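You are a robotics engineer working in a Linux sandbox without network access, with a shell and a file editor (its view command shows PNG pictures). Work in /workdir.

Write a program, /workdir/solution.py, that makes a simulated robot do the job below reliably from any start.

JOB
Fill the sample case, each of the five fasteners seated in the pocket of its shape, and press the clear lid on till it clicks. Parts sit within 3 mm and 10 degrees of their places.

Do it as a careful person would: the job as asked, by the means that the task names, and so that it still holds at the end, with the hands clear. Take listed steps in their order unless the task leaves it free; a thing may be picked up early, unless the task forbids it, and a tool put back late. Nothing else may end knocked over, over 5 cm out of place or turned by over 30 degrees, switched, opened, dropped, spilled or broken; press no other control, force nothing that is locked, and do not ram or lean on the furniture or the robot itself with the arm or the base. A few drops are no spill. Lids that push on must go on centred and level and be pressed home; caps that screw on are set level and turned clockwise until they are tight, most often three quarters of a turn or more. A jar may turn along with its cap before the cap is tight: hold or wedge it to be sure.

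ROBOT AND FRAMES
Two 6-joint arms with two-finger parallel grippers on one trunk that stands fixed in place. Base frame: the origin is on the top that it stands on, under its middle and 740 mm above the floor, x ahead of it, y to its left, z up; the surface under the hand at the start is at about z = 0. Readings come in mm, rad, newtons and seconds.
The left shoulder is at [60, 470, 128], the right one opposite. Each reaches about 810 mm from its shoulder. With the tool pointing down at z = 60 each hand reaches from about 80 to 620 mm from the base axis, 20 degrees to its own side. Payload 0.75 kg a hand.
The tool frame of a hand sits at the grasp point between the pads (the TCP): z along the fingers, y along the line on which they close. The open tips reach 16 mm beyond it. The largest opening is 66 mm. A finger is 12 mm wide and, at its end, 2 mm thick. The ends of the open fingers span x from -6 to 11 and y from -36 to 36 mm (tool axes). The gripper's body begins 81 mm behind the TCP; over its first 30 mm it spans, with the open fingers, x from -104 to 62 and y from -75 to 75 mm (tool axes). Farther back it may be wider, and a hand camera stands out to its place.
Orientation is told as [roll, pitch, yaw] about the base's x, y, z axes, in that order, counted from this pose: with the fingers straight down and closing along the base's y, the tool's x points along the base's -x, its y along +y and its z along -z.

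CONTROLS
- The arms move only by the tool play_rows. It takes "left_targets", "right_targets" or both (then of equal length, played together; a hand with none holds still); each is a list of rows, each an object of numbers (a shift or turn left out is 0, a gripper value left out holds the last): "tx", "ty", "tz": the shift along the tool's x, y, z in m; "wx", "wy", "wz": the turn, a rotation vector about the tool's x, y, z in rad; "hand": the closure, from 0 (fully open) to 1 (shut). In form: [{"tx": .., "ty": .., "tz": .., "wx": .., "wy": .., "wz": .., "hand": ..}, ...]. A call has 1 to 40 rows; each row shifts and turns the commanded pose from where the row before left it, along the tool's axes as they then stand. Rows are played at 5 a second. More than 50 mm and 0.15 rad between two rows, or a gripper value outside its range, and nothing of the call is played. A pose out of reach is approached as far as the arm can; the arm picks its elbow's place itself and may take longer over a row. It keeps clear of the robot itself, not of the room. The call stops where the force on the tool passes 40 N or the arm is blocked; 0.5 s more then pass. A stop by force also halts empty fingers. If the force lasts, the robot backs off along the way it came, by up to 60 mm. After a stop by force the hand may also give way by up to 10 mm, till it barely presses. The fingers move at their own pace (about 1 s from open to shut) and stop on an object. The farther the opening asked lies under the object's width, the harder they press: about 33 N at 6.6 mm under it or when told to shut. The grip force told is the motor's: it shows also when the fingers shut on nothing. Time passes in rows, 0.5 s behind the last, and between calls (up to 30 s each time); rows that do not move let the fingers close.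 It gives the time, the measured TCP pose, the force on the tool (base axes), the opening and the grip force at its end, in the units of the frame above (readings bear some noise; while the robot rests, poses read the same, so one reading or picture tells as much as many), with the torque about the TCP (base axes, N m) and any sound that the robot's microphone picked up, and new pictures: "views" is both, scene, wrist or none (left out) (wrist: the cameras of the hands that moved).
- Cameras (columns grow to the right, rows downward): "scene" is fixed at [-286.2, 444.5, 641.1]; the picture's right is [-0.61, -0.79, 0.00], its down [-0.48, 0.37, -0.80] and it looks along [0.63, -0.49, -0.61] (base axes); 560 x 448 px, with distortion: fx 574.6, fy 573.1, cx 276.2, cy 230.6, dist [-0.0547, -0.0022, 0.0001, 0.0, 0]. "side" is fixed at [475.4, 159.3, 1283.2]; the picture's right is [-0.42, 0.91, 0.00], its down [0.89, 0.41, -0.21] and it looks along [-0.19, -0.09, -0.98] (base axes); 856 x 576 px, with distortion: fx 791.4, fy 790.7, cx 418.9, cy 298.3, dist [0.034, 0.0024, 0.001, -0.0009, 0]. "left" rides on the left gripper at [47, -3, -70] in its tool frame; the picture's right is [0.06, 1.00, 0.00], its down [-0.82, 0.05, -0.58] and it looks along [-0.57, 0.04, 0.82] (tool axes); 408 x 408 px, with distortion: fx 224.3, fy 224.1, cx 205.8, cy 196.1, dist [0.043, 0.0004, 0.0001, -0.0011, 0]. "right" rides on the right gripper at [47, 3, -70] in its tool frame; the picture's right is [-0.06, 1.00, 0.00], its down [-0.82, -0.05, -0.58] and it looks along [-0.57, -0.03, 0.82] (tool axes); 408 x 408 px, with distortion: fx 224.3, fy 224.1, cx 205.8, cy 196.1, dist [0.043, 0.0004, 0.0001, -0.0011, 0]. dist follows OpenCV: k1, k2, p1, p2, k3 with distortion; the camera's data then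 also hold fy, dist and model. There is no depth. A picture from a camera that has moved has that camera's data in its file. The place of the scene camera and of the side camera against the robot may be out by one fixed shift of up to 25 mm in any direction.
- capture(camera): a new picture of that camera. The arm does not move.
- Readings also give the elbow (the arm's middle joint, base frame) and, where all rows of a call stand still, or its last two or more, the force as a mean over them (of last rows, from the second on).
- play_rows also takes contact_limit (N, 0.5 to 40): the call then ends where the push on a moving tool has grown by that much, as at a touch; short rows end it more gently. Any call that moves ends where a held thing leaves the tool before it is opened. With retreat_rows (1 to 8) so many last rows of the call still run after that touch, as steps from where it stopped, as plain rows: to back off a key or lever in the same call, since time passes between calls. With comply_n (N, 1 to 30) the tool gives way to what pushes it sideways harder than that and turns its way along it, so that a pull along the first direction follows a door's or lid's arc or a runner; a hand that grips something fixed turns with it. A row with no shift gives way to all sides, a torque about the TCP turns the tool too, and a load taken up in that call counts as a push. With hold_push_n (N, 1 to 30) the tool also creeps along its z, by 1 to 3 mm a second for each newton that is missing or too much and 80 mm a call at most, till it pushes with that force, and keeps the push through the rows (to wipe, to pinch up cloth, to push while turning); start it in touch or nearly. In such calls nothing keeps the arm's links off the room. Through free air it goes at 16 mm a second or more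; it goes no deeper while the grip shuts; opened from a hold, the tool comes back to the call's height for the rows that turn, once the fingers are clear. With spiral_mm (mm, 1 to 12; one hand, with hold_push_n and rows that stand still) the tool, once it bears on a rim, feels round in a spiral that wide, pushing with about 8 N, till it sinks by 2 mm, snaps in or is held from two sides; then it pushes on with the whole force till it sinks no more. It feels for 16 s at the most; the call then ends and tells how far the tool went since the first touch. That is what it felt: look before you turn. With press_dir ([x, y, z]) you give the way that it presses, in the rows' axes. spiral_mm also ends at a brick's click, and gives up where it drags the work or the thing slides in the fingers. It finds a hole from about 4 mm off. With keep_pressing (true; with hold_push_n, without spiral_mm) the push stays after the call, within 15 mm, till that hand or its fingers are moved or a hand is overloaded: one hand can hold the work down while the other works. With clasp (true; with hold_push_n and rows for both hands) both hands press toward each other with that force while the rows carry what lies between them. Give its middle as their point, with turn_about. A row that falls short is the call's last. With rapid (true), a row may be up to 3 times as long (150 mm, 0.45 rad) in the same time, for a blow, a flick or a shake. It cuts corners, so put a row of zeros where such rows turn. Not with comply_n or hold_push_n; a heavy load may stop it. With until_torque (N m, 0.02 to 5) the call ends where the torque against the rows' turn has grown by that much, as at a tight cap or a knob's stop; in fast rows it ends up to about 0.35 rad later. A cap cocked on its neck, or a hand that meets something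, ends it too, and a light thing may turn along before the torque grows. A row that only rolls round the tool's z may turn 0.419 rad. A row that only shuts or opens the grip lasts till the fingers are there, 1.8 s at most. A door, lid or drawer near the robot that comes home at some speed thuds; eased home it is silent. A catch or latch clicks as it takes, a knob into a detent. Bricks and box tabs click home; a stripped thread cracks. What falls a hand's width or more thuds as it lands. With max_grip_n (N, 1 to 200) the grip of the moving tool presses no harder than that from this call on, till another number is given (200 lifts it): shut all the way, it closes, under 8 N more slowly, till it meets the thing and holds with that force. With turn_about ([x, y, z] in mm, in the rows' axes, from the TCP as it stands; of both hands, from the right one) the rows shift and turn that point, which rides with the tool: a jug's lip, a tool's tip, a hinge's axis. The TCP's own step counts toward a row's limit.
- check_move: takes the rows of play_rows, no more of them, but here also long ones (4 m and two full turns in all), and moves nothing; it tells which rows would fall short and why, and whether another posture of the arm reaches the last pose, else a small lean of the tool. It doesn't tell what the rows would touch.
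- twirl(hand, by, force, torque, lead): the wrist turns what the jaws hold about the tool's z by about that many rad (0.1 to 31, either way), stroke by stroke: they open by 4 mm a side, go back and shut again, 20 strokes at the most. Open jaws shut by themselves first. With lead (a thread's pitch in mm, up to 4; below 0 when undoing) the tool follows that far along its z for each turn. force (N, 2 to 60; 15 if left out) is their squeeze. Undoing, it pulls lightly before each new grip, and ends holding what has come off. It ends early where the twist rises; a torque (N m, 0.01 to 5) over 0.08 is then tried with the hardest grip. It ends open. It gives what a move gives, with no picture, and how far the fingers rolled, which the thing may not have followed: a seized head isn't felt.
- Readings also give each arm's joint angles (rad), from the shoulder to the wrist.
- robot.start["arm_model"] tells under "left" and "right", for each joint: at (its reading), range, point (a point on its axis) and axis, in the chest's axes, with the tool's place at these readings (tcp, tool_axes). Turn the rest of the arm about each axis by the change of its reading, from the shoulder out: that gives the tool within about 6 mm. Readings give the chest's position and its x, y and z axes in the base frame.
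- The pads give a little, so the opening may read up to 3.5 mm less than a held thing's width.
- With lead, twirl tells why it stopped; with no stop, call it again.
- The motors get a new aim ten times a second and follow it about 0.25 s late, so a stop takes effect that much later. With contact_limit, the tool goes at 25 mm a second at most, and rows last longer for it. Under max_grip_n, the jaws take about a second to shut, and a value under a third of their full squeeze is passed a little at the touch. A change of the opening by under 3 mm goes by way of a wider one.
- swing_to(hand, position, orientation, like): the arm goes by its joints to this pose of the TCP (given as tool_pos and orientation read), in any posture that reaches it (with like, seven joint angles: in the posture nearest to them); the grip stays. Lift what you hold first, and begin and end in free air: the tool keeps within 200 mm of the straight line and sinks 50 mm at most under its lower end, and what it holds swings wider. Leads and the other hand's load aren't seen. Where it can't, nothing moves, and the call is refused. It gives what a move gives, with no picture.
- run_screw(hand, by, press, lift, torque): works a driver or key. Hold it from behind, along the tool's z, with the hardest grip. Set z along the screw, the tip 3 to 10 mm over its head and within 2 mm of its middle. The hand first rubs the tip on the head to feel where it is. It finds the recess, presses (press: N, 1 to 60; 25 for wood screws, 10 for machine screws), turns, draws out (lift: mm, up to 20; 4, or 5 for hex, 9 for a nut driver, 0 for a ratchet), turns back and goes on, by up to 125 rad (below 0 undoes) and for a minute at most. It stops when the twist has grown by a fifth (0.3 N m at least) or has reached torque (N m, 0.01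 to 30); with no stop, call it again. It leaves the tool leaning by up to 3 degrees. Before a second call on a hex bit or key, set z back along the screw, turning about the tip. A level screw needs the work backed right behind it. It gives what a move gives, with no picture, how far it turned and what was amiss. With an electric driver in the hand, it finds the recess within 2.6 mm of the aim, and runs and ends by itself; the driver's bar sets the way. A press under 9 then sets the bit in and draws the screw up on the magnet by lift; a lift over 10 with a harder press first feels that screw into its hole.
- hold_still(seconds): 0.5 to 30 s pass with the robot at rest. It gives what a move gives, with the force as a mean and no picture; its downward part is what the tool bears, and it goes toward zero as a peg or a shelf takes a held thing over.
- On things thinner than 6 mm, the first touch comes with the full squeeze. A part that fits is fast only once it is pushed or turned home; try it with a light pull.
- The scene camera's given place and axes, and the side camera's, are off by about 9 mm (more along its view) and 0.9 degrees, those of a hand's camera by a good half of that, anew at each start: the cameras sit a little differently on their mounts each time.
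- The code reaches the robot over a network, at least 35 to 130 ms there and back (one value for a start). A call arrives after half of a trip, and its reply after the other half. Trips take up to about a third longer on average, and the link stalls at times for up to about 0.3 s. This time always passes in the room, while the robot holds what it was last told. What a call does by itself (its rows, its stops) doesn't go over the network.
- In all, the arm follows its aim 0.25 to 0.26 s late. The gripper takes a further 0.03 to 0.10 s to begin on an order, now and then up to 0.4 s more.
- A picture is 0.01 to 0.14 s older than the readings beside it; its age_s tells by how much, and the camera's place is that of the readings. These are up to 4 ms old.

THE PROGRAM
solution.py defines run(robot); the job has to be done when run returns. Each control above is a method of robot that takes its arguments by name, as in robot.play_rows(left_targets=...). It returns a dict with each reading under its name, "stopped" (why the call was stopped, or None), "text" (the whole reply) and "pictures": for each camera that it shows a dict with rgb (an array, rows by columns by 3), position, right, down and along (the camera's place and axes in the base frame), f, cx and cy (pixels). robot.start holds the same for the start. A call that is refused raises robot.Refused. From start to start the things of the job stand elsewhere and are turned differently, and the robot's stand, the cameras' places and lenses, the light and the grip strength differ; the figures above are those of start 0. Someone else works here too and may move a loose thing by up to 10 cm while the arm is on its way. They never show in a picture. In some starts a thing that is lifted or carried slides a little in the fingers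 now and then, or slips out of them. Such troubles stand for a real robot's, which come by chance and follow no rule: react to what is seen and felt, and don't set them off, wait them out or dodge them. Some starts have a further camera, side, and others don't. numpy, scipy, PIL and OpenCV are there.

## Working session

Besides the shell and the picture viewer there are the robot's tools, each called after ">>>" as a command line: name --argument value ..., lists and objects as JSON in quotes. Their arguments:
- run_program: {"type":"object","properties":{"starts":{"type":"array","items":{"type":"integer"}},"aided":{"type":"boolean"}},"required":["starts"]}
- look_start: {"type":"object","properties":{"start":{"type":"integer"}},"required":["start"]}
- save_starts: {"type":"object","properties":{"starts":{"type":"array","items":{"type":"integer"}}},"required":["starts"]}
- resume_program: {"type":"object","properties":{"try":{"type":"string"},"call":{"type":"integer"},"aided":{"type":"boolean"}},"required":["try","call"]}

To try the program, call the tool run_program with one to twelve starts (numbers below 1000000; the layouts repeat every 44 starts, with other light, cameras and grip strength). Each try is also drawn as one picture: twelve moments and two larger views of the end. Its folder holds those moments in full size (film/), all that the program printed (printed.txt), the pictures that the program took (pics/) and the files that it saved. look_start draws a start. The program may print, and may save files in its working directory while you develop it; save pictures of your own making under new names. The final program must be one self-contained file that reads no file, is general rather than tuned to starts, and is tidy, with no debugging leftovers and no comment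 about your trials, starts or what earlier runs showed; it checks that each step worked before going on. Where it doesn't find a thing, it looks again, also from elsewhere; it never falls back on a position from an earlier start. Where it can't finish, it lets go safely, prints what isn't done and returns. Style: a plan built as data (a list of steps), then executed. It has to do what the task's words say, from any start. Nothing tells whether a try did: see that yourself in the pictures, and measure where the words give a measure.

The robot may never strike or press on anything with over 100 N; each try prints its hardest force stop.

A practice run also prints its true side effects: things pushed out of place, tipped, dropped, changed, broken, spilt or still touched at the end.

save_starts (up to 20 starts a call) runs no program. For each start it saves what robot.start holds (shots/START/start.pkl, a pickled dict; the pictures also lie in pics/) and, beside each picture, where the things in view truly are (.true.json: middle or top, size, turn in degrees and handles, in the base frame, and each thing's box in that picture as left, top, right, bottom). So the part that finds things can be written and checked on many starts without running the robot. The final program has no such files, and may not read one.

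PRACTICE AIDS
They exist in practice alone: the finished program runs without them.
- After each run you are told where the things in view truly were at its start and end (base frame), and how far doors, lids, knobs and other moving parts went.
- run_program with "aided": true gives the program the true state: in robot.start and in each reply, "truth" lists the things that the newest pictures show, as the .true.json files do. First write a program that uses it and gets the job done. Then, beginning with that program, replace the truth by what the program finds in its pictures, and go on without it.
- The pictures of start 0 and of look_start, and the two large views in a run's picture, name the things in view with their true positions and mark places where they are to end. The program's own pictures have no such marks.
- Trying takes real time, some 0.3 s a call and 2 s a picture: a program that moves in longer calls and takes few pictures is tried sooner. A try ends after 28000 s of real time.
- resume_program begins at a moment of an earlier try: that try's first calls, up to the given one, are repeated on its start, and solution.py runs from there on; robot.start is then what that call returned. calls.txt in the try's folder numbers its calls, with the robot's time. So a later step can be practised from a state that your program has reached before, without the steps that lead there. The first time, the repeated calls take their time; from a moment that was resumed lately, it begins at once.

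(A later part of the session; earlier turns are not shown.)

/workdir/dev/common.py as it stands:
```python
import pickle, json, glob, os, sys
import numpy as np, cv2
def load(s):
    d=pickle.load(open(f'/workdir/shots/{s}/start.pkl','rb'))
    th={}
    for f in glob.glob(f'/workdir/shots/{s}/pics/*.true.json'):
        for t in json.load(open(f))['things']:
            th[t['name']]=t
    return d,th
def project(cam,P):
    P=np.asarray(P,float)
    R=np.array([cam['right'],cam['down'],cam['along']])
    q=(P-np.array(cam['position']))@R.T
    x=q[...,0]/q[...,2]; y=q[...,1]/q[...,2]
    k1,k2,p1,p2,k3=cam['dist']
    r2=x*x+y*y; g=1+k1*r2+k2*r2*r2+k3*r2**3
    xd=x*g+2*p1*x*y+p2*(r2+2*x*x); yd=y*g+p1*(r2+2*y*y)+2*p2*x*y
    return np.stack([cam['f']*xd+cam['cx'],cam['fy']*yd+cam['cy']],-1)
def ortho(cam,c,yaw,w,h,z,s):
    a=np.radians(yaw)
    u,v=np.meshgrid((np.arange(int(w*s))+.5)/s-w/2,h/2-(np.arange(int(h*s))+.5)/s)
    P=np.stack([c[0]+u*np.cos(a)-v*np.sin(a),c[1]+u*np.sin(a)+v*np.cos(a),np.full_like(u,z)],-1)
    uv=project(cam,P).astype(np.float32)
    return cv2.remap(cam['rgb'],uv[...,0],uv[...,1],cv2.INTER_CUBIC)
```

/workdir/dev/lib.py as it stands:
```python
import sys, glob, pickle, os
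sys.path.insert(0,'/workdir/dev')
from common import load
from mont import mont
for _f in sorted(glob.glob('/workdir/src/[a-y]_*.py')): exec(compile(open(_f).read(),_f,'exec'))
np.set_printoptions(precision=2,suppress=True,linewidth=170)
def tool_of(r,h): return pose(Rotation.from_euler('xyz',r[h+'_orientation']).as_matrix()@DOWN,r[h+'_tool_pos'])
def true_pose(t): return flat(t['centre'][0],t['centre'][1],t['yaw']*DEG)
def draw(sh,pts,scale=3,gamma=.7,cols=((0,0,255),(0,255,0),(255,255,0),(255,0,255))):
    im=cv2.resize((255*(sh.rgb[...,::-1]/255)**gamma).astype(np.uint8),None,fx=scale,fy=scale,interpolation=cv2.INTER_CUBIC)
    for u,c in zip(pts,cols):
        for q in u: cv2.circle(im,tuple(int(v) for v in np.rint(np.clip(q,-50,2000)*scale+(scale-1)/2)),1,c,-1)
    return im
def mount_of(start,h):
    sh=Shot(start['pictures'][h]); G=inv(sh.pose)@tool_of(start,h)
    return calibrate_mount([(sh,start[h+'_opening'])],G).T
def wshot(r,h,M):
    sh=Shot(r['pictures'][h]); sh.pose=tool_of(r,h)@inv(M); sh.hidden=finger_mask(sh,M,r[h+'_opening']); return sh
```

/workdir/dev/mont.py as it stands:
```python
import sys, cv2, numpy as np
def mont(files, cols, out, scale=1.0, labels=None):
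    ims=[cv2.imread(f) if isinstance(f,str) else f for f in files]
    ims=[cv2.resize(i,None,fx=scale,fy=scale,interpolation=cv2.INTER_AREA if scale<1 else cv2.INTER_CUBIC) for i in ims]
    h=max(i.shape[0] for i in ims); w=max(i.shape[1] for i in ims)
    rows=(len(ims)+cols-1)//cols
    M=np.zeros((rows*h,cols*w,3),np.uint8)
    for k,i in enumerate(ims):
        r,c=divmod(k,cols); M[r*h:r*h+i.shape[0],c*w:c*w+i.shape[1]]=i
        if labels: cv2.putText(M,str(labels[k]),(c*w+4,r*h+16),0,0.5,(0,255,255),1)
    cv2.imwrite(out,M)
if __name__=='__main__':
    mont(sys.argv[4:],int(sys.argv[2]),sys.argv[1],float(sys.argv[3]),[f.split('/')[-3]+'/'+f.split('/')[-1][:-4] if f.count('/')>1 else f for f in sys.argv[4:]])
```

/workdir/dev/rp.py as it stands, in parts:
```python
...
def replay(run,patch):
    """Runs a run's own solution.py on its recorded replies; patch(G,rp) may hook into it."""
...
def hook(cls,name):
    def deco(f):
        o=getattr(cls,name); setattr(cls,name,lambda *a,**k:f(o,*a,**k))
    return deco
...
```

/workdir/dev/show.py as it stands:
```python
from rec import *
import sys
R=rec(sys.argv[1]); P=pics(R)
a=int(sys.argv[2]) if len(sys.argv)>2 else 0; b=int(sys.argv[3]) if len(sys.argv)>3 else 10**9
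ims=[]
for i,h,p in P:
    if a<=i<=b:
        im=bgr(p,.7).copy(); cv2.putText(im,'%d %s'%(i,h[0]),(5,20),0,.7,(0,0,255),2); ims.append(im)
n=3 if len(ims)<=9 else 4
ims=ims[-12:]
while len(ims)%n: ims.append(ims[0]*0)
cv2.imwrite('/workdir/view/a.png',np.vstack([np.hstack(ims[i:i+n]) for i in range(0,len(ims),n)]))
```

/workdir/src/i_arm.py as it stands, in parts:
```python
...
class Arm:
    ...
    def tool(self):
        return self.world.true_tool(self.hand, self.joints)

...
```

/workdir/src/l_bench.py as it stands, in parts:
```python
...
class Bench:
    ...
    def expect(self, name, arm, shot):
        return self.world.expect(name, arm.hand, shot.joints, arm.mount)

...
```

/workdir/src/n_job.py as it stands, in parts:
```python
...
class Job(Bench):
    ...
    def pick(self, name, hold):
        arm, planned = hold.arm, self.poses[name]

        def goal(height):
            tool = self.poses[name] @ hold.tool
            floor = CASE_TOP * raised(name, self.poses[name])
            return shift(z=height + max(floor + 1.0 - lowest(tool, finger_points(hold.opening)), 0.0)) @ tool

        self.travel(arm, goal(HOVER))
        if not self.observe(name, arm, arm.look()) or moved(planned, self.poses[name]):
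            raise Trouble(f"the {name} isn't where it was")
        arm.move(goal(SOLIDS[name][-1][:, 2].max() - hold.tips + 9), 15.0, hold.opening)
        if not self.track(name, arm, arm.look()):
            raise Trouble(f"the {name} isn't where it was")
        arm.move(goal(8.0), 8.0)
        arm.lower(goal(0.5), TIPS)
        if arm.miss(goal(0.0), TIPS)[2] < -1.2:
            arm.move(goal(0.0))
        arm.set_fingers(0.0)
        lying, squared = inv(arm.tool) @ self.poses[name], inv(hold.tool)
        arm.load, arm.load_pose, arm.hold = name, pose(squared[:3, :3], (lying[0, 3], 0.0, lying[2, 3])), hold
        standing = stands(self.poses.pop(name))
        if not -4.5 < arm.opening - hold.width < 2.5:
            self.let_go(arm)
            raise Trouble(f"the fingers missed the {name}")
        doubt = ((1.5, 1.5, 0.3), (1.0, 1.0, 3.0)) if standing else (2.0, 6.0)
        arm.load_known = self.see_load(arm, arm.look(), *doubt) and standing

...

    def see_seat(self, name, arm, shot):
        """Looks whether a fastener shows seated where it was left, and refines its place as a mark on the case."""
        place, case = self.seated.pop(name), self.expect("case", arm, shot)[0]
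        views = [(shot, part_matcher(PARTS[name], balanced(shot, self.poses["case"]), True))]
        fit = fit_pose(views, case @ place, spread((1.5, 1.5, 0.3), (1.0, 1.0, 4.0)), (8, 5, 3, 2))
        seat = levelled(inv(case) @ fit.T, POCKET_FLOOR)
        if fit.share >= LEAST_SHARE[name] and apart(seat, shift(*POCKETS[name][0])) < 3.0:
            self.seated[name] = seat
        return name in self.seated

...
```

```bash
cd /workdir; head -40 runs/031_start9/exp.txt | cut -c1-220; echo; head -50 runs/031_start11/exp.txt | cut -c1-220
```

```text
21   find lid (401,43,0,112°) (424,49,0,110°) calls 3 lid 0.08/28 lid 0.05/16 lid 0.07/26 lid 0.07/15 lid 0.85/186
24   find buckle (306,214,0,105°) (343,208,0,100°) calls 3 buck 0.99/128 buck 0.99/128
27   find wheel (295,354,-0,15°) (322,373,0,10°) calls 3 whee 0.99/106 whee 0.99/106
30   find two-hole (80,38,-0,90°) (108,40,0,90°) calls 3 two- 1.00/80 two- 1.00/80
33   find cube (222,173,-0,23°) (253,160,-0,22°) calls 3 cube 0.78/54 cube 0.74/49 cube 0.79/53 cube 0.59/39 cube 1.00/66
36   find ball (219,61,0,0°) (244,45,-0,1°) calls 3 ball 0.80/43 ball 0.83/45 ball 0.81/43 ball 0.81/44 ball 1.00/52
36   draw case (115,285,-0,-98°) [ 8.20 -40.47]
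49   find case (123,244,-0,-98°) (114,281,0,-98°) calls 3 case 0.81/223 case 0.26/84 case 0.81/224
49   draw case (114,281,0,-98°) [ 7.07 -37.37]
61   find case (120,243,0,-99°) (114,279,0,-99°) calls 3 case 0.83/229 case 0.26/74 case 0.83/229
61   draw case (114,279,0,-99°) [ 6.71 -35.51]
69   ! ['stopped in row 8 (left hand): the force on the tool passed its limit at 40 N (the readings are from after the stop); the commanded pose is now the measured one'] [120.50 260.47 37.94] [ 2.90 -4.30 -0.80]
69 >> make room round the case: stopped in row 8 (left hand): the force on the tool passed its limit at 40 N (the readings are from after the stop); the commanded pose is now the measured one
70   draw case (113,279,0,-99°) [ 6.32 -35.40]
83   find case (119,243,0,-99°) (113,276,0,-99°) calls 3 case 0.85/235 case 0.26/74 case 0.84/233
83   draw case (113,276,0,-99°) [ 5.90 -33.34]
91   ! ['stopped in row 7 (left hand): the force on the tool passed its limit at 40 N (the readings are from after the stop); the commanded pose is now the measured one'] [121.54 263.64 37.73] [ 1.60 -2.70  0.70]
91 >> make room round the case: stopped in row 7 (left hand): the force on the tool passed its limit at 40 N (the readings are from after the stop); the commanded pose is now the measured one
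92   draw case (112,276,0,-99°) [ 5.65 -33.20]
105   find case (118,243,0,-99°) (111,253,0,-99°) calls 3 case 0.87/263 case 0.29/85 case 0.85/260
105   draw case (111,253,0,-99°) [ 1.40 -10.52]
119   find case (112,242,0,-99°) (111,253,0,-99°) calls 3 case 0.85/257 case 0.28/82 case 0.84/255
119   draw case (111,253,0,-99°) [ 1.38 -10.58]
132   find case (112,242,0,-99°) (111,250,0,-99°) calls 3 case 0.90/276 case 0.35/101 case 0.91/277
132 >> make room round the case: the case stays too near an arm's foot
135   find buckle (335,200,-0,99°) (337,201,-0,99°) calls 3 buck 1.00/113 buck 1.00/114
136   pick buckle left (337,201,-0,99°) lean 20 r 386 t=176
147     opening 30.9 tips 6.4 [ 1.17  0.12 -0.19  0.13  0.12 -0.11] buck 1.00/130 buck 1.00/130 buck 0.99/196 buck 0.98/210
150     sight  slid [-0.12  0.03  0.03 -0.01 -0.03 -0.00] F0 tips 6.3 buck 0.99/212 case 0.97/105
152     sight [-0.68  0.91 25.67  0.01  0.16  0.03] [-0.30  0.88 25.94  0.10 -0.26  0.12] F3 tips 5.9 buck 0.99/214 case 0.94/117
157     sight [ 0.25 -1.64 10.02 -0.13  0.00 -0.22] [ 0.50 -1.55 10.16 -0.16 -0.07 -0.14] F2 tips 5.8 buck 1.00/214 case 0.92/116
180     sight [-0.65 -0.17  1.56  0.23  0.11  0.41] [-0.41 -0.25  1.49  0.21 -0.09  0.47] F5 tips 5.8 buck 1.00/214 case 0.89/108
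186     seat buckle True 0.98/150 [ 0.23  0.12  0.19]
189   find wheel (320,367,0,9°) (321,367,0,9°) calls 3 whee 1.00/93 whee 1.00/93
190   pick wheel left (321,367,0,9°) lean 0 r 280 t=227
200     opening 32.7 tips 7.7 [ 0.08  0.98 -1.04  0.15  0.06  0.33] whee 0.74/97 whee 0.75/98 whee 0.99/179 whee 0.97/135
203     sight  slid [-0.01 -0.05  0.07 -0.16 -0.02 -0.01] F-1 tips 7.7 whee 0.98/135 case 0.75/113
205     sight [-0.03  0.03 21.93 -0.20  0.50  0.15] [-0.35 -0.12 21.98 -0.41  0.68  0.09] F4 tips 7.3 whee 0.99/137 case 0.78/89
210     sight [-0.29  0.10  9.71  0.53 -0.14 -0.07] [-0.42 -0.33  9.95  0.22  0.10  0.07] F2 tips 6.9 whee 0.96/135 case 0.73/61
228     sight [ 1.29 -0.12  2.39  0.23 -0.41 -0.13] [ 0.67 -0.19  1.89  0.16 -0.54 -0.38] F4 tips 7.2 whee 0.96/133 case 0.93/64

22   find case (202,282,0,-178°) (108,286,-0,-31°) calls 9 case 0.19/50 case 0.32/71 case 0.88/236 case 0.35/97 case 0.89/234
28   find lid (373,113,0,90°) (358,121,0,85°) calls 3 lid 0.73/192 lid 0.14/32 lid 0.12/22 lid 0.13/31 lid 0.73/192
32   find buckle (385,-170,0,82°) (373,-148,-0,77°) calls 4 buck 1.00/112 buck 1.00/111
36   find wheel (449,300,0,-23°) (431,301,0,-27°) calls 4 whee 0.99/98 whee 0.99/98
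39   find two-hole (254,53,0,0°) (240,64,-0,-7°) calls 3 two- 1.00/92 two- 1.00/92
42   find cube (244,128,-0,82°) (233,139,-0,78°) calls 3 cube 0.81/59 cube 0.67/48 cube 0.73/53 cube 0.49/36 cube 1.00/71
45   find ball (272,284,-0,0°) (256,279,-0,3°) calls 3 ball 0.77/47 ball 0.77/46 ball 0.76/45 ball 0.78/47 ball 0.98/56
45   draw case (108,283,-0,-33°) [-0.93 -35.99]
53   ! ['stopped in row 5 (left hand): the force on the tool passed its limit at 43 N (the readings are from after the stop); the commanded pose is now the measured one'] [106.34 277.26 37.73] [-2.40 -1.40  5.20]
53 >> make room round the case: stopped in row 5 (left hand): the force on the tool passed its limit at 43 N (the readings are from after the stop); the commanded pose is now the measured one
54   draw case (109,284,-0,-33°) [-0.85 -36.96]
66   find case (108,247,-0,-33°) (108,281,-0,-33°) calls 3 case 0.85/253 case 0.42/131 case 0.85/253
66   draw case (108,281,-0,-33°) [-1.09 -33.76]
74   ! ['stopped in row 6 (left hand): the force on the tool passed its limit at 40 N (the readings are from after the stop); the commanded pose is now the measured one'] [108.40 271.57 37.89] [-3.50  0.90  6.50]
74 >> make room round the case: stopped in row 6 (left hand): the force on the tool passed its limit at 40 N (the readings are from after the stop); the commanded pose is now the measured one
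75   draw case (108,281,0,-33°) [-1.11 -33.31]
88   find case (107,247,0,-33°) (109,260,-0,-36°) calls 3 case 0.91/288 case 0.54/168 case 0.91/287
88   draw case (109,260,-0,-36°) [ 0.39 -15.30]
96   ! ['stopped in row 4 (left hand): the force on the tool passed its limit at 40 N (the readings are from after the stop); the commanded pose is now the measured one'] [111.55 253.38 39.36] [ 1.20 -6.80 -0.30]
96 >> make room round the case: stopped in row 4 (left hand): the force on the tool passed its limit at 40 N (the readings are from after the stop); the commanded pose is now the measured one
97   draw case (109,260,0,-35°) [ 0.27 -14.60]
100 >> make room round the case: the case isn't where it was
100   draw case (109,260,0,-35°) [ 0.27 -14.60]
103 >> make room round the case: the case isn't where it was
103   draw case (109,260,0,-35°) [ 0.27 -14.60]
106 >> make room round the case: the case isn't where it was
106   draw case (109,260,0,-35°) [ 0.27 -14.60]
109 >> make room round the case: the case isn't where it was
109   draw case (109,260,0,-35°) [ 0.27 -14.60]
112 >> make room round the case: the case isn't where it was
116   find buckle (373,-148,-0,77°) (370,-147,-0,78°) calls 4 buck 1.00/109 buck 1.00/109
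123   find case (110,258,0,-35°) (111,250,0,-35°) calls 4 case 0.89/254 case 0.32/85 case 0.89/254
125   pick buckle right (369,-138,-0,77°) lean 0 r 453 t=182
136     opening 31.0 tips 5.9 [-0.87  0.10  0.18  0.10  0.61 -0.42] buck 0.93/121 buck 0.93/121 buck 0.99/185 buck 1.00/187
151   set down buckle (274,-56,0,-0°)
155   find buckle (274,-56,0,-0°) (273,-67,-0,-1°) calls 4 buck 1.00/122 buck 1.00/122
156   pick buckle left (272,-67,0,-1°) lean 20 r 577 t=225
168     opening 49.0 tips 6.9 [-0.22  5.21 -0.68  0.98  0.06  0.33] buck 1.00/127 buck 1.00/127 buck 1.00/187 buck 0.99/136
171     sight  slid [-0.32 -1.19 -0.36  0.21 -0.01 -0.14] F-0 tips 7.3 buck 0.72/101 case 0.92/110
173     sight [-0.45  0.66 24.15  0.22  0.07  0.52] [-0.32  0.54 23.71  0.17  0.19  0.64] F2 tips 7.4 buck 0.71/98 case 0.92/108
178     sight [ 0.49 -0.05 10.77  0.00 -0.05 -0.77] [ 0.56 -0.39 10.72 -0.21 -0.08 -0.87] F3 tips 7.3 buck 0.73/103 case 0.90/99
197     sight [ 0.07  0.37  2.53 -0.13  0.35 -0.47] [ 0.30  0.32  2.40 -0.54  0.06 -0.40] F7 tips 7.3 buck 0.75/104 case 0.87/92
202     seat buckle True 0.99/134 [ 0.17 -0.02  0.04]
205   find wheel (432,305,0,-25°) (432,305,0,-25°) calls 3 whee 1.00/92 whee 1.00/92
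206   pick wheel left (432,305,0,-25°) lean 0 r 407 t=280
217     opening 32.9 tips 6.6 [ 0.06  0.08  0.11 -0.28 -0.05  0.27] whee 0.99/123 whee 0.99/123 whee 0.99/166 whee 0.98/127
220     sight  slid [ 0.13 -0.29  0.61 -0.02  0.08 -0.00] F-0 tips 5.9 whee 1.00/129 case 0.98/120
222     sight [ 0.24 -1.50 24.66  0.21 -0.02  0.16] [ 0.05 -1.54 24.22  0.15 -0.09  0.14] F4 tips 6.2 whee 0.99/129 case 0.88/82
226     sight [ 0.87  0.87 10.96  0.21  0.01  0.11] [ 0.71  0.95 10.90  0.16 -0.00  0.05] F3 tips 6.1 whee 1.00/130 case 0.88/79
249     sight [ 0.80 -0.61  1.99 -0.60  0.39  0.19] [-0.09  0.02  0.70 -0.93  0.16  0.03] F3 tips 6.9 whee 0.95/121 case 0.88/60
```

```bash
cd /workdir; cat runs/031_start30/exp.txt | cut -c1-220 | sed -n 8,100p; cat dev/t51.py; cat dev/rp.py
```

```text
37   pick buckle left (274,176,-0,141°) lean 20 r 364 t=45
48     opening 31.0 tips 6.6 [ 0.62  0.11 -0.49  0.27 -0.04  0.30] buck 1.00/122 buck 1.00/122 buck 0.98/175 buck 0.99/178
51     sight  slid [-0.06 -0.31 -0.04 -0.02  0.39 -0.04] F-0 tips 6.7 buck 0.93/169 case 0.93/121
53     sight [-0.26  1.56 24.25  0.41  0.12  0.04] [-0.61  1.87 24.31 -0.02  0.07  0.14] F3 tips 6.3 buck 1.00/181 case 0.88/119
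58     sight [-0.78  1.05 10.32 -0.05  0.23  0.26] [-0.73  1.30  9.66 -0.54  0.21  0.25] F2 tips 5.9 buck 0.99/181 case 0.91/113
78     sight [-0.42 -0.27  2.56 -0.88 -0.35  0.28] [-0.15  0.12  2.27 -1.33 -0.43  0.16] F3 tips 5.7 buck 1.00/182 case 0.88/105
85     seat buckle True 0.97/138 [-0.20 -0.45 -0.02]
88   find wheel (480,222,0,-54°) (479,221,0,-54°) calls 3 whee 1.00/98 whee 1.00/98
89   pick wheel left (479,221,0,-54°) lean 0 r 487 t=99
100     opening 33.0 tips 7.4 [ 0.00 -1.51 -0.80  0.04 -0.21 -0.28] whee 0.99/115 whee 0.99/115 whee 0.99/158 whee 1.00/128
103     sight  slid [ 0.14 -0.17  0.89 -0.20  0.21 -0.06] F-1 tips 6.6 whee 0.99/128 case 1.00/115
105     sight [ 0.58 -0.20 26.74 -0.05  0.25  0.37] [ 0.50 -0.29 26.57  0.08  0.41  0.46] F2 tips 6.4 whee 1.00/129 case 0.99/96
109     sight [ 0.61  0.74  9.82  0.16 -0.29 -0.23] [ 0.58  0.27  9.99  0.16 -0.09 -0.10] F2 tips 6.0 whee 1.00/129 case 0.97/86
127     sight [ 0.17  0.78  1.80  0.32 -0.05 -0.09] [ 0.25  0.84  1.60  0.31 -0.05 -0.08] F2 tips 6.0 whee 0.57/74 whee 0.57/73
127 >> seat the wheel: the wheel has shifted in the hand
144   set down wheel (274,33,0,-29°)
147   find wheel (274,33,0,-29°) (274,34,0,-29°) calls 3 whee 1.00/98 whee 1.00/98
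148   pick wheel left (275,34,0,-29°) lean 10 r 486 t=176
158     opening 33.0 tips 6.8 [-0.12 -0.04 -0.07  0.07  0.09  0.08] whee 0.87/95 whee 0.82/90 whee 0.97/150 whee 0.99/119
161     sight  slid [ 0.07  0.18  0.42 -0.32  0.26 -0.30] F0 tips 6.3 whee 0.92/110 case 0.85/134
163     sight [-0.32  0.15 25.54 -0.18 -0.01  0.08] [-0.81 -0.21 23.90  0.72 -0.03  0.53] F2 tips 7.2 whee 0.84/102 case 0.84/102
167     sight [ 0.48 -0.62 10.75 -0.05  0.10  0.02] [ 1.05 -0.77 10.29 -0.14  0.24 -0.15] F2 tips 7.3 whee 0.96/117 case 0.81/79
183     sight [-0.06  0.06  2.96 -0.05  0.55 -0.09] [-0.45 -0.60  2.67  0.18  0.50 -0.38] F10 tips 7.6 whee 0.69/84 case 0.84/81
192     seat wheel True 0.83/67 [-0.20  1.53  0.06]
195   find two-hole (171,109,-0,115°) (169,109,-0,115°) calls 3 two- 1.00/86 two- 1.00/86
203   pick two-hole right (172,111,-0,115°) lean 20 r 592 t=243
215     opening 19.0 tips 5.4 [-3.42  0.13  1.31  0.02  0.56 -0.63] two- 1.00/97 two- 1.00/97 two- 1.00/130 two- 0.92/71
218     sight  slid [-0.05 -0.29  0.74  0.21  0.34  0.02] F-2 tips 4.6 two- 1.00/78 case 0.92/131
220     sight [-0.79  0.29 28.21 -0.09  0.47  0.46] [-1.04  1.06 28.24 -0.02  0.62  0.61] F3 tips 4.2 two- 1.00/79 case 0.92/120
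225     sight [ 0.26  0.99 10.51  0.15  0.33 -0.28] [ 0.38  0.92 10.30  0.17  0.32 -0.11] F2 tips 4.0 two- 0.99/78 case 0.86/120
242     sight [-0.02 -0.18  2.92  0.18  0.43 -0.40] [ 0.36 -0.19  2.90  0.20  0.58 -0.29] F9 tips 3.9 two- 0.99/79 case 0.87/111
249     seat two-hole True 0.88/92 [ 0.11 -0.05  1.17]
253   find cube (254,269,-0,8°) (254,269,-0,8°) calls 4 cube 0.72/46 cube 0.47/31 cube 0.52/35 cube 0.60/40 cube 1.00/65
254   pick cube left (254,269,-0,8°) lean 0 r 279 t=299
256     opening 66.0   cube 0.67/45 cube 0.73/48 cube 0.76/48 cube 0.98/54 cube 0.64/43 cube 0.98/54
256 >> seat the cube: the cube isn't where it was
259   find cube (340,244,4,4° TILT 90) (345,246,-0,5°) calls 3 cube 0.70/47 cube 0.56/37 cube 0.44/29 cube 0.51/34 cube 1.00/65
260   pick cube left (344,246,-0,5°) lean 0 r 362 t=305
271     opening 18.0 tips 6.8 [ 0.05 -0.03  0.56  0.05 -1.08  0.29] cube 0.82/68 cube 0.79/67 cube 0.65/55 cube 1.00/83 cube 0.99/110 cube 1.00/73
274     sight  slid [-0.05 -0.02  0.18  0.11  0.04 -0.13] F-2 tips 6.6 cube 1.00/72 case 0.69/56
276     sight [-1.92  0.75 24.56 -0.17 -0.06  0.25] [-2.57  0.18 23.56 -0.29  0.00  0.26] F2 tips 6.5 cube 0.97/69 case 0.66/54
280     sight [ 0.01  1.21 10.19  0.09  0.04 -0.12] [-0.05  1.03 10.05  0.11  0.03 -0.02] F2 tips 6.5 cube 0.90/64 case 0.68/54
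301     sight [-0.10 -0.30  2.27 -0.17  0.28  0.06] [ 1.04 -0.79  1.87 -0.13  0.09  0.25] F2 tips 6.7 cube 0.92/65 case 0.64/41
308     seat cube True 0.99/68 [ 0.36 -1.32  0.26]
311   find ball (291,310,-0,2°) (291,310,-0,2°) calls 3 ball 0.80/43 ball 0.80/45 ball 0.79/45 ball 0.76/42 ball 1.00/53
312   pick ball left (291,310,-0,2°) lean 20 r 281 t=358
324     opening 17.6 tips 5.6 [-0.06 -0.09  0.13 -0.01 -0.04  0.05] ball 0.75/46 ball 0.80/48 ball 0.80/49 ball 1.00/57 ball 0.95/74 ball 0.75/40
327     sight  slid [ 0.18 -0.04 -0.03  0.01  0.08  0.01] F-1 tips 5.6 ball 0.83/43 case 0.65/66
329     sight [ 2.37 -2.79 24.31 -0.28 -0.36  0.13] [ 2.37 -2.91 23.90 -0.15 -0.39  0.08] F3 tips 5.7 ball 0.83/43 case 0.70/74
334     sight [-0.56  1.66 10.28  0.17  0.44 -0.07] [-0.79  1.77  9.67  0.13  0.37 -0.05] F3 tips 5.7 ball 0.85/45 case 0.61/65
350     sight [ 1.60  0.41  2.05 -0.49 -0.20 -0.37] [ 1.39  0.17  1.88 -0.44 -0.25 -0.44] F2 tips 5.6 ball 0.77/41 case 0.63/49
359     seat ball False 0.57/39 
359 >> seat the ball: the ball isn't seated
362   find ball (199,-66,15,84° TILT 0) (198,-62,37,-98° TILT 140) calls 3 ball 0.61/41 ball 0.79/52 ball 0.65/46 ball 0.67/46 ball 0.90/57
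362 >> seat the ball: no way to take the ball
365   find ball (198,-62,37,-98° TILT 140) (198,-62,37,-99° TILT 139) calls 3 ball 0.52/34 ball 0.58/38 ball 0.55/39 ball 0.62/40 ball 0.90/57
365 >> seat the ball: no way to take the ball
368   find ball (198,-62,37,-99° TILT 139) (198,-62,37,-100° TILT 139) calls 3 ball 0.49/32 ball 0.58/41 ball 0.45/30 ball 0.53/34 ball 0.91/58
368 >> seat the ball: no way to take the ball
371   find ball (198,-62,37,-100° TILT 139) (198,-62,38,-100° TILT 139) calls 3 ball 0.55/36 ball 0.54/35 ball 0.52/37 ball 0.55/35 ball 0.89/57
371 >> seat the ball: no way to take the ball
374   find ball (198,-62,38,-100° TILT 139) (198,-62,38,-100° TILT 138) calls 3 ball 0.67/48 ball 0.56/40 ball 0.51/34 ball 0.56/36 ball 0.89/57
374 >> seat the ball: no way to take the ball
377   find ball (198,-62,38,-100° TILT 138) (198,-62,38,-100° TILT 138) calls 3 ball 0.53/35 ball 0.52/34 ball 0.54/39 ball 0.56/40 ball 0.89/57
377 >> seat the ball: no way to take the ball
380   find ball (198,-62,38,-100° TILT 138) (198,-62,38,-101° TILT 138) calls 3 ball 0.49/32 ball 0.55/36 ball 0.54/39 ball 0.49/35 ball 0.89/57
380 >> seat the ball: no way to take the ball
381 >> Not done: seat the ball; check the filling; press the lid on
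381 cpu 44
from rp import *
import sys
run=sys.argv[1]; a,b=int(sys.argv[2]),int(sys.argv[3]); h=sys.argv[4] if len(sys.argv)>4 else 'left'
R=rec(run); C=Chain(R['start'],h)
for i in range(a,b+1):
    n,k,r=R['log'][i-1]
    if n!='play_rows': continue
    T=tool_reading(r,h); t=[ (TN[t['name']],np.round(t['centre'],1).tolist(),round(t['yaw'],1)) for t in r.get('truth') or [] if TN.get(t['name']) in ('case',sys.argv[5])]
    print(i,len(k.get(h+'_targets',[])),'%.1f'%r['time'],np.round(T[:3,3],1),np.round(C.inverse(T),3),'F',r[h+'_ft_force'],'op',r[h+'_opening'],t, [p.get('age_s') for p in (r.get('pictures') or {}).values()])
from rec import *
def replay(run,patch):
    """Runs a run's own solution.py on its recorded replies; patch(G,rp) may hook into it."""
    R=rec(run); rp=Replay(R,False)
    G={'__name__':'x'}; exec(compile(open(f'/workdir/runs/{run}/solution.py').read(),'sol','exec'),G)
    G['print']=lambda *a,**k:None
    patch(G,rp); os.chdir('/tmp')
    try: G['_run'](rp)
    except EOFError as e: print(run,e)
    return R
def hook(cls,name):
    def deco(f):
        o=getattr(cls,name); setattr(cls,name,lambda *a,**k:f(o,*a,**k))
    return deco
def truth_at(R,i):
    out={}
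    for r in [R['start']]+[r for n,k,r in R['log'][:i] if isinstance(r,dict)]:
        for t in r.get('truth') or []:
            if t['name'] in TN: out[TN[t['name']]]=t
    return out
```

```bash
cd /workdir/dev; cat ov.py; cat rec.py; python t51.py 031_start9 36 70 left buckle | cut -c1-200
```

```text
"""Replays a run with the current sources (calls are not compared) and draws the last match of each fit at given calls."""
from rec import *
import sys
run=sys.argv[1]; calls=[int(c) for c in sys.argv[2].split(',')]; which=sys.argv[3] if len(sys.argv)>3 else 'case'
R=rec(run); rp=Replay(R,False)
src=open(f'/workdir/runs/{run}/solution.py').read()
G={'__name__':'x'}; exec(compile(src,'sol','exec'),G)
G['Rec'].save=lambda s:None
ofp=G['fit_pose']; ims={}
import inspect
def fp(views,guess,cov,reaches,start=None,noise=1.0):
    f=ofp(views,guess,cov,reaches,start,noise)
    fr=[x.function for x in inspect.stack()[:5]]
    kind='case' if 'fit_case' in fr else 'seat' if 'check_seat' in fr or 'seat' in fr else 'other'
    if rp.i in calls and kind==which and reaches[-1]<=2:
        good=[];bad=[];fo=[]
        for sh,m in views:
            p,n,px,ok=m(sh,f.T,2)
            here=sh.project(apply(f.T,p)); e=((px-here)*n).sum(1); g=ok&(np.abs(e)<.8)
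            good+=list(here[g]); bad+=list(here[~g]); fo+=list(px[ok&~g])
        if rp.i not in ims or ims[rp.i][0]<f.good:
            im=draw(sh,[bad,good,fo],2); cv2.putText(im,'%d %.2f'%(rp.i,f.share),(5,25),0,.8,(0,0,255),2); ims[rp.i]=(f.good,im[:560])
    return f
G['fit_pose']=fp
os.chdir('/tmp')
try: G['run'](rp)
except EOFError as e: print(e)
L=[v[1] for v in ims.values()]
while len(L)%2: L.append(L[0]*0)
cv2.imwrite('/workdir/view/a.png',np.vstack([np.hstack(L[i:i+2]) for i in range(0,len(L),2)]))
from lib import *
exec(open('/workdir/dev/devlib.py').read())
def rec(run): return pickle.load(open(f'/workdir/runs/{run}/rec.pkl','rb'))
def pics(R):
    return [(i+1,h,p) for i,(n,kw,r) in enumerate(R['log']) if isinstance(r,dict) for h,p in (r.get('pictures') or {}).items()]
def bgr(p,g=.7): return (255*(p['rgb'][...,::-1]/255)**g).astype(np.uint8)
class Replay:
    """Feeds recorded replies back to a program; raises EOFError when the calls differ or run out."""
    class Refused(Exception): pass
    def __init__(s,R,strict=True): s.start=R['start']; s.log=R['log']; s.i=0; s.strict=strict
    def __getattr__(s,name):
        def call(**kw):
            if s.i>=len(s.log): raise EOFError('end')
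            n,k,r=s.log[s.i]
            if n!=name or (s.strict and set(k)!=set(kw)): raise EOFError(f'call {s.i+1}: {n} {list(k)} vs {name} {list(kw)}')
            s.i+=1
            if isinstance(r,str): raise s.Refused(r)
            return r
        return call
def aims(R,h):
    """(call, aims per row, joints after) by dead reckoning"""
    C=Chain(R['start'],h); T=tool_reading(R['start'],h); out=[]
    for i,(n,kw,r) in enumerate(R['log']):
        if n=='play_rows' and h+'_targets' in kw:
            qs=[]
            for row in kw[h+'_targets']:
                T=T@from_vector(np.array([row.get(k,0) for k in ('tx','ty','tz','wx','wy','wz')])*[1000,1000,1000,1,1,1]); qs.append(C.inverse(T))
            out.append((i+1,np.array(qs),C.inverse(tool_reading(r,h)),r))
            if r['stopped']: T=tool_reading(r,h)
    return C,out
36 1 47.0 [231.9  76.2 134.6] [1.02 0.31 1.51 0.32 1.41 1.39] F [-4.3, 6.4, -1.7] op 66.0 [('case', [108.0, 277.0, 11.0], -97.0), ('buckle', [335.0, 202.0, 7.0], 100.0)] [0.031]
38 7 50.5 [115.2 280.  109. ] [ 0.97 -0.29  2.35  0.32  1.36  0.8 ] F [2.4, -4.7, 0.8] op 66.0 [('case', [108.0, 277.0, 11.0], -97.0), ('buckle', [335.0, 202.0, 7.0], 100.0)] []
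39 1 51.2 [114.7 281.1 108.1] [ 0.97 -0.29  2.35  0.32  1.35  0.8 ] F [4.0, -5.0, 1.3] op 66.0 [('case', [108.0, 277.0, 11.0], -97.0), ('buckle', [335.0, 202.0, 7.0], 100.0)] [0.02]
40 5 52.9 [116.4 281.8  53.9] [ 0.96 -0.17  2.46  0.34  1.14  0.72] F [0.3, -1.5, 3.4] op 50.1 [('case', [108.0, 277.0, 11.0], -97.0), ('buckle', [335.0, 202.0, 7.0], 100.0)] []
41 4 54.3 [116.3 281.6  46.8] [ 0.96 -0.15  2.47  0.35  1.11  0.71] F [-0.1, -0.8, 3.3] op 50.1 [('case', [108.0, 277.0, 11.0], -97.0), ('buckle', [335.0, 202.0, 7.0], 100.0)] []
42 4 55.6 [116.5 281.3  43.5] [ 0.96 -0.14  2.47  0.36  1.09  0.7 ] F [0.5, 1.7, 10.4] op 49.5 [('case', [108.0, 277.0, 11.0], -97.0), ('buckle', [335.0, 202.0, 7.0], 100.0)] []
43 11 58.6 [122.1 244.5  43.5] [ 1.02 -0.03  2.34  0.37  1.11  0.77] F [-4.4, 8.0, 6.8] op 50.7 [('case', [109.0, 276.0, 11.0], -97.0), ('buckle', [335.0, 202.0, 7.0], 100.0)] []
44 2 59.5 [123.7 242.4  44.3] [ 1.02 -0.03  2.34  0.37  1.11  0.76] F [-3.1, 4.0, 0.3] op 50.1 [('case', [109.0, 276.0, 11.0], -97.0), ('buckle', [335.0, 202.0, 7.0], 100.0)] []
45 1 60.3 [123.9 242.2  44.5] [ 1.02 -0.03  2.33  0.37  1.11  0.76] F [-2.0, 3.2, -1.0] op 50.1 [('case', [109.0, 276.0, 11.0], -97.0), ('buckle', [335.0, 202.0, 7.0], 100.0)] []
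46 4 61.6 [121.9 243.3  88.3] [ 1.02 -0.12  2.27  0.35  1.27  0.82] F [0.6, 0.2, -5.7] op 50.1 [('case', [109.0, 276.0, 11.0], -97.0), ('buckle', [335.0, 202.0, 7.0], 100.0)] []
48 4 63.2 [137.5 245.5 210.1] [ 1.04 -0.27  1.95  0.24  1.68  0.85] F [0.4, -0.4, -3.0] op 66.0 [('case', [109.0, 276.0, 11.0], -97.0), ('buckle', [335.0, 202.0, 7.0], 100.0)] []
49 1 63.9 [137.2 245.8 211. ] [ 1.04 -0.27  1.95  0.24  1.69  0.85] F [0.7, -0.3, -3.7] op 66.0 [('case', [109.0, 276.0, 11.0], -97.0), ('buckle', [335.0, 202.0, 7.0], 100.0)] [0.017]
51 4 67.8 [115.9 278.  108.4] [ 0.98 -0.28  2.34  0.32  1.35  0.81] F [2.9, -4.7, 1.1] op 66.0 [('case', [109.0, 276.0, 11.0], -97.0), ('buckle', [335.0, 202.0, 7.0], 100.0)] []
52 1 68.5 [115.3 277.9 108.6] [ 0.98 -0.28  2.34  0.32  1.35  0.8 ] F [2.3, -4.9, 0.8] op 66.0 [('case', [109.0, 276.0, 11.0], -97.0), ('buckle', [335.0, 202.0, 7.0], 100.0)] [0.02]
53 5 70.2 [115.4 278.8  53.4] [ 0.97 -0.16  2.44  0.35  1.14  0.72] F [0.4, -0.7, 2.6] op 50.1 [('case', [109.0, 276.0, 11.0], -97.0), ('buckle', [335.0, 202.0, 7.0], 100.0)] []
54 4 71.6 [115.2 278.5  47.5] [ 0.97 -0.14  2.45  0.36  1.12  0.72] F [1.0, -1.4, 3.5] op 50.1 [('case', [109.0, 276.0, 11.0], -97.0), ('buckle', [335.0, 202.0, 7.0], 100.0)] []
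55 4 72.9 [115.6 278.4  43.7] [ 0.97 -0.13  2.46  0.36  1.1   0.71] F [1.9, 0.7, 9.7] op 49.5 [('case', [109.0, 276.0, 11.0], -97.0), ('buckle', [335.0, 202.0, 7.0], 100.0)] []
56 10 75.5 [119.3 246.6  44.8] [ 1.02 -0.03  2.34  0.37  1.13  0.74] F [-3.1, 13.3, 12.3] op 48.9 [('case', [109.0, 275.0, 11.0], -97.0), ('buckle', [335.0, 202.0, 7.0], 100.0)] []
57 3 76.6 [121.2 243.   45.7] [ 1.03 -0.03  2.33  0.37  1.12  0.77] F [-2.3, 2.0, -1.0] op 50.1 [('case', [109.0, 275.0, 11.0], -97.0), ('buckle', [335.0, 202.0, 7.0], 100.0)] []
58 4 78.0 [120.  243.8  88.9] [ 1.02 -0.12  2.27  0.35  1.29  0.82] F [-0.7, -0.7, -4.3] op 50.1 [('case', [109.0, 275.0, 11.0], -97.0), ('buckle', [335.0, 202.0, 7.0], 100.0)] []
60 4 79.5 [136.3 245.2 210.6] [ 1.04 -0.27  1.95  0.25  1.69  0.84] F [-0.4, -0.8, -3.6] op 66.0 [('case', [109.0, 275.0, 11.0], -97.0), ('buckle', [335.0, 202.0, 7.0], 100.0)] []
61 1 80.2 [136.1 245.3 211.5] [ 1.04 -0.27  1.95  0.25  1.69  0.84] F [0.8, -0.1, -3.9] op 66.0 [('case', [109.0, 275.0, 11.0], -97.0), ('buckle', [335.0, 202.0, 7.0], 100.0)] [0.027]
63 4 84.3 [118.  278.2 108.5] [ 0.97 -0.27  2.33  0.32  1.36  0.79] F [3.9, -4.6, 1.2] op 66.0 [('case', [109.0, 275.0, 11.0], -97.0), ('buckle', [335.0, 202.0, 7.0], 100.0)] []
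64 1 85.0 [117.8 278.5 108.2] [ 0.97 -0.28  2.34  0.32  1.36  0.79] F [2.0, -3.7, 1.7] op 66.0 [('case', [109.0, 275.0, 11.0], -97.0), ('buckle', [335.0, 202.0, 7.0], 100.0)] [0.022]
65 5 86.7 [112.2 275.5  54.5] [ 0.98 -0.16  2.44  0.36  1.14  0.74] F [0.8, -0.6, 2.6] op 50.1 [('case', [109.0, 275.0, 11.0], -97.0), ('buckle', [335.0, 202.0, 7.0], 100.0)] []
66 4 88.1 [112.9 274.6  48.6] [ 0.98 -0.14  2.45  0.37  1.12  0.72] F [0.1, -0.2, 3.6] op 50.1 [('case', [109.0, 275.0, 11.0], -97.0), ('buckle', [335.0, 202.0, 7.0], 100.0)] []
67 4 89.4 [112.5 275.4  44. ] [ 0.98 -0.12  2.46  0.37  1.1   0.71] F [1.4, 0.8, 7.9] op 49.8 [('case', [109.0, 275.0, 11.0], -97.0), ('buckle', [335.0, 202.0, 7.0], 100.0)] []
68 2 90.4 [112.7 275.2  43.8] [ 0.98 -0.12  2.46  0.37  1.1   0.7 ] F [-0.2, 2.5, 16.9] op 49.5 [('case', [109.0, 275.0, 11.0], -97.0), ('buckle', [335.0, 202.0, 7.0], 100.0)] []
69 9 92.4 [114.9 260.   44.4] [ 1.01 -0.07  2.39  0.37  1.12  0.71] F [2.9, -4.3, -0.8] op 49.8 [('case', [109.0, 274.0, 11.0], -97.0), ('buckle', [335.0, 202.0, 7.0], 100.0)] []
70 5 93.9 [113.8 263.2  90.4] [ 1.01 -0.18  2.33  0.35  1.3   0.77] F [0.1, -1.2, -5.1] op 46.8 [('case', [109.0, 274.0, 11.0], -97.0), ('buckle', [335.0, 202.0, 7.0], 100.0)] []
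```

```bash
cd /workdir/dev; python show.py 031_start30 345 368
```

```text
(no output)
```

View /workdir/view/a.png

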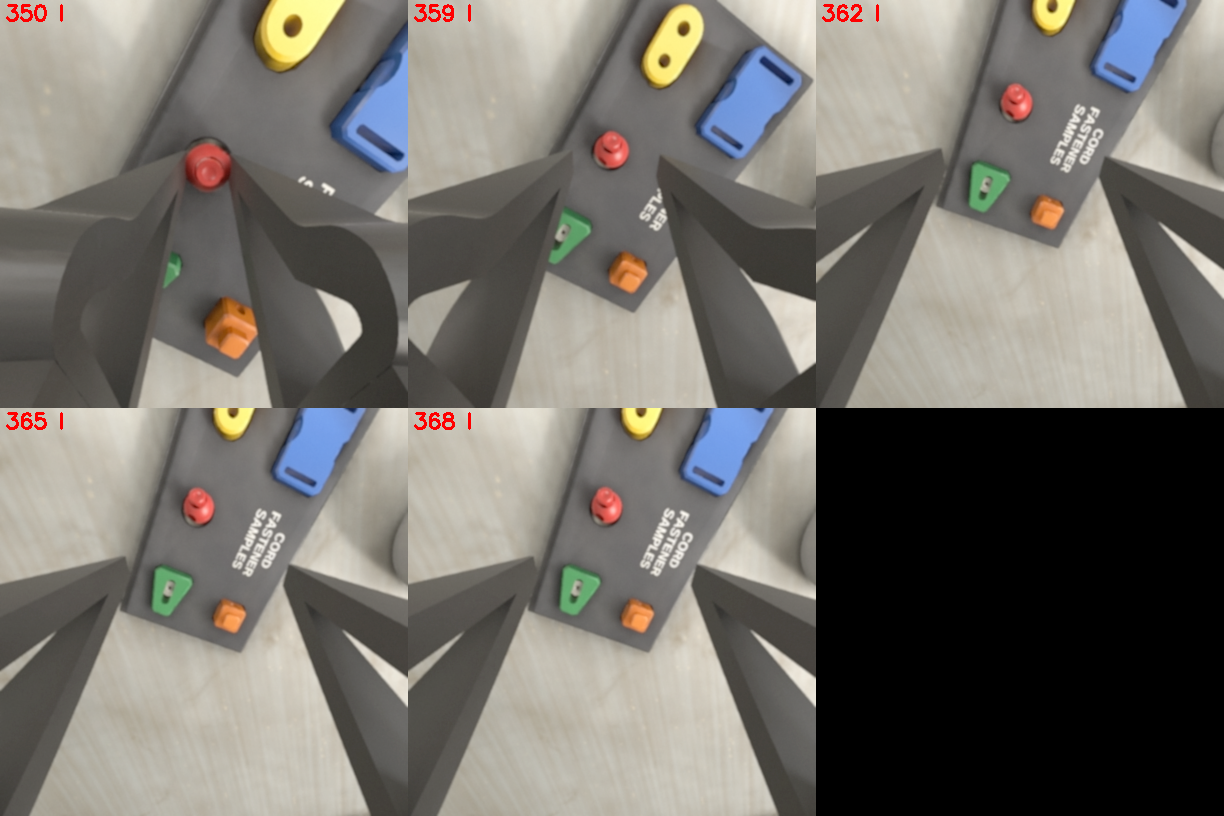

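```bash
cd /workdir/dev; cat > t65.py <<'E'
"""Replays a run, and dumps (shot, job state) at given calls for offline work."""
from rp import *
import sys,copy
run=sys.argv[1]; out=[]
def patch(G,rp):
    @hook(G['Job'],'see_seat')
    def _(o,J,name,arm,shot):
        pl=J.seated[name]; case=J.expect('case',arm,shot)[0]; r=o(J,name,arm,shot)
        out.append(dict(run=run,i=rp.i,kind='seat',name=name,place=pl,case=case,world_case=J.poses['case'],shot=dict(shot.__dict__),ok=r)); return r
    @hook(G['Job'],'see_load')
    def _(o,J,arm,shot,*a):
        d=dict(run=run,i=rp.i,kind='load',name=arm.load,guess=arm.mount@arm.load_pose,world_case=J.poses['case'],shot=dict(shot.__dict__),args=a,z=(arm.tool@arm.load_pose)[2,3]); r=o(J,arm,shot,*a)
        d['ok']=r; out.append(d); return r
replay(run,patch)
for d in out: d['shot']['rgb']=d['shot']['rgb'].astype(np.uint8); del d['shot']['grey']
pickle.dump(out,open(f'/tmp/views_{run}.pkl','wb'))
E
cat lib.py; (timeout 500 python t65.py 031_start30; timeout 200 python t65.py 031_start18 ) & (timeout 280 python t65.py 031_start9; timeout 280 python t65.py 031_start11); wait; ls -la /tmp/views_*
```

```text
import sys, glob, pickle, os
sys.path.insert(0,'/workdir/dev')
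from common import load
from mont import mont
for _f in sorted(glob.glob('/workdir/src/[a-y]_*.py')): exec(compile(open(_f).read(),_f,'exec'))
np.set_printoptions(precision=2,suppress=True,linewidth=170)
def tool_of(r,h): return pose(Rotation.from_euler('xyz',r[h+'_orientation']).as_matrix()@DOWN,r[h+'_tool_pos'])
def true_pose(t): return flat(t['centre'][0],t['centre'][1],t['yaw']*DEG)
def draw(sh,pts,scale=3,gamma=.7,cols=((0,0,255),(0,255,0),(255,255,0),(255,0,255))):
    im=cv2.resize((255*(sh.rgb[...,::-1]/255)**gamma).astype(np.uint8),None,fx=scale,fy=scale,interpolation=cv2.INTER_CUBIC)
    for u,c in zip(pts,cols):
        for q in u: cv2.circle(im,tuple(int(v) for v in np.rint(np.clip(q,-50,2000)*scale+(scale-1)/2)),1,c,-1)
    return im
def mount_of(start,h):
    sh=Shot(start['pictures'][h]); G=inv(sh.pose)@tool_of(start,h)
    return calibrate_mount([(sh,start[h+'_opening'])],G).T
def wshot(r,h,M):
    sh=Shot(r['pictures'][h]); sh.pose=tool_of(r,h)@inv(M); sh.hidden=finger_mask(sh,M,r[h+'_opening']); return sh
-rw-r--r-- 1 agent agent 29337601 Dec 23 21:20 /tmp/views_031_start11.pkl
-rw-r--r-- 1 agent agent 30671193 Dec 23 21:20 /tmp/views_031_start18.pkl
-rw-r--r-- 1 agent agent 23837744 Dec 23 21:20 /tmp/views_031_start30.pkl
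-rw-r--r-- 1 agent agent 28670803 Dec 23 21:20 /tmp/views_031_start9.pkl
```

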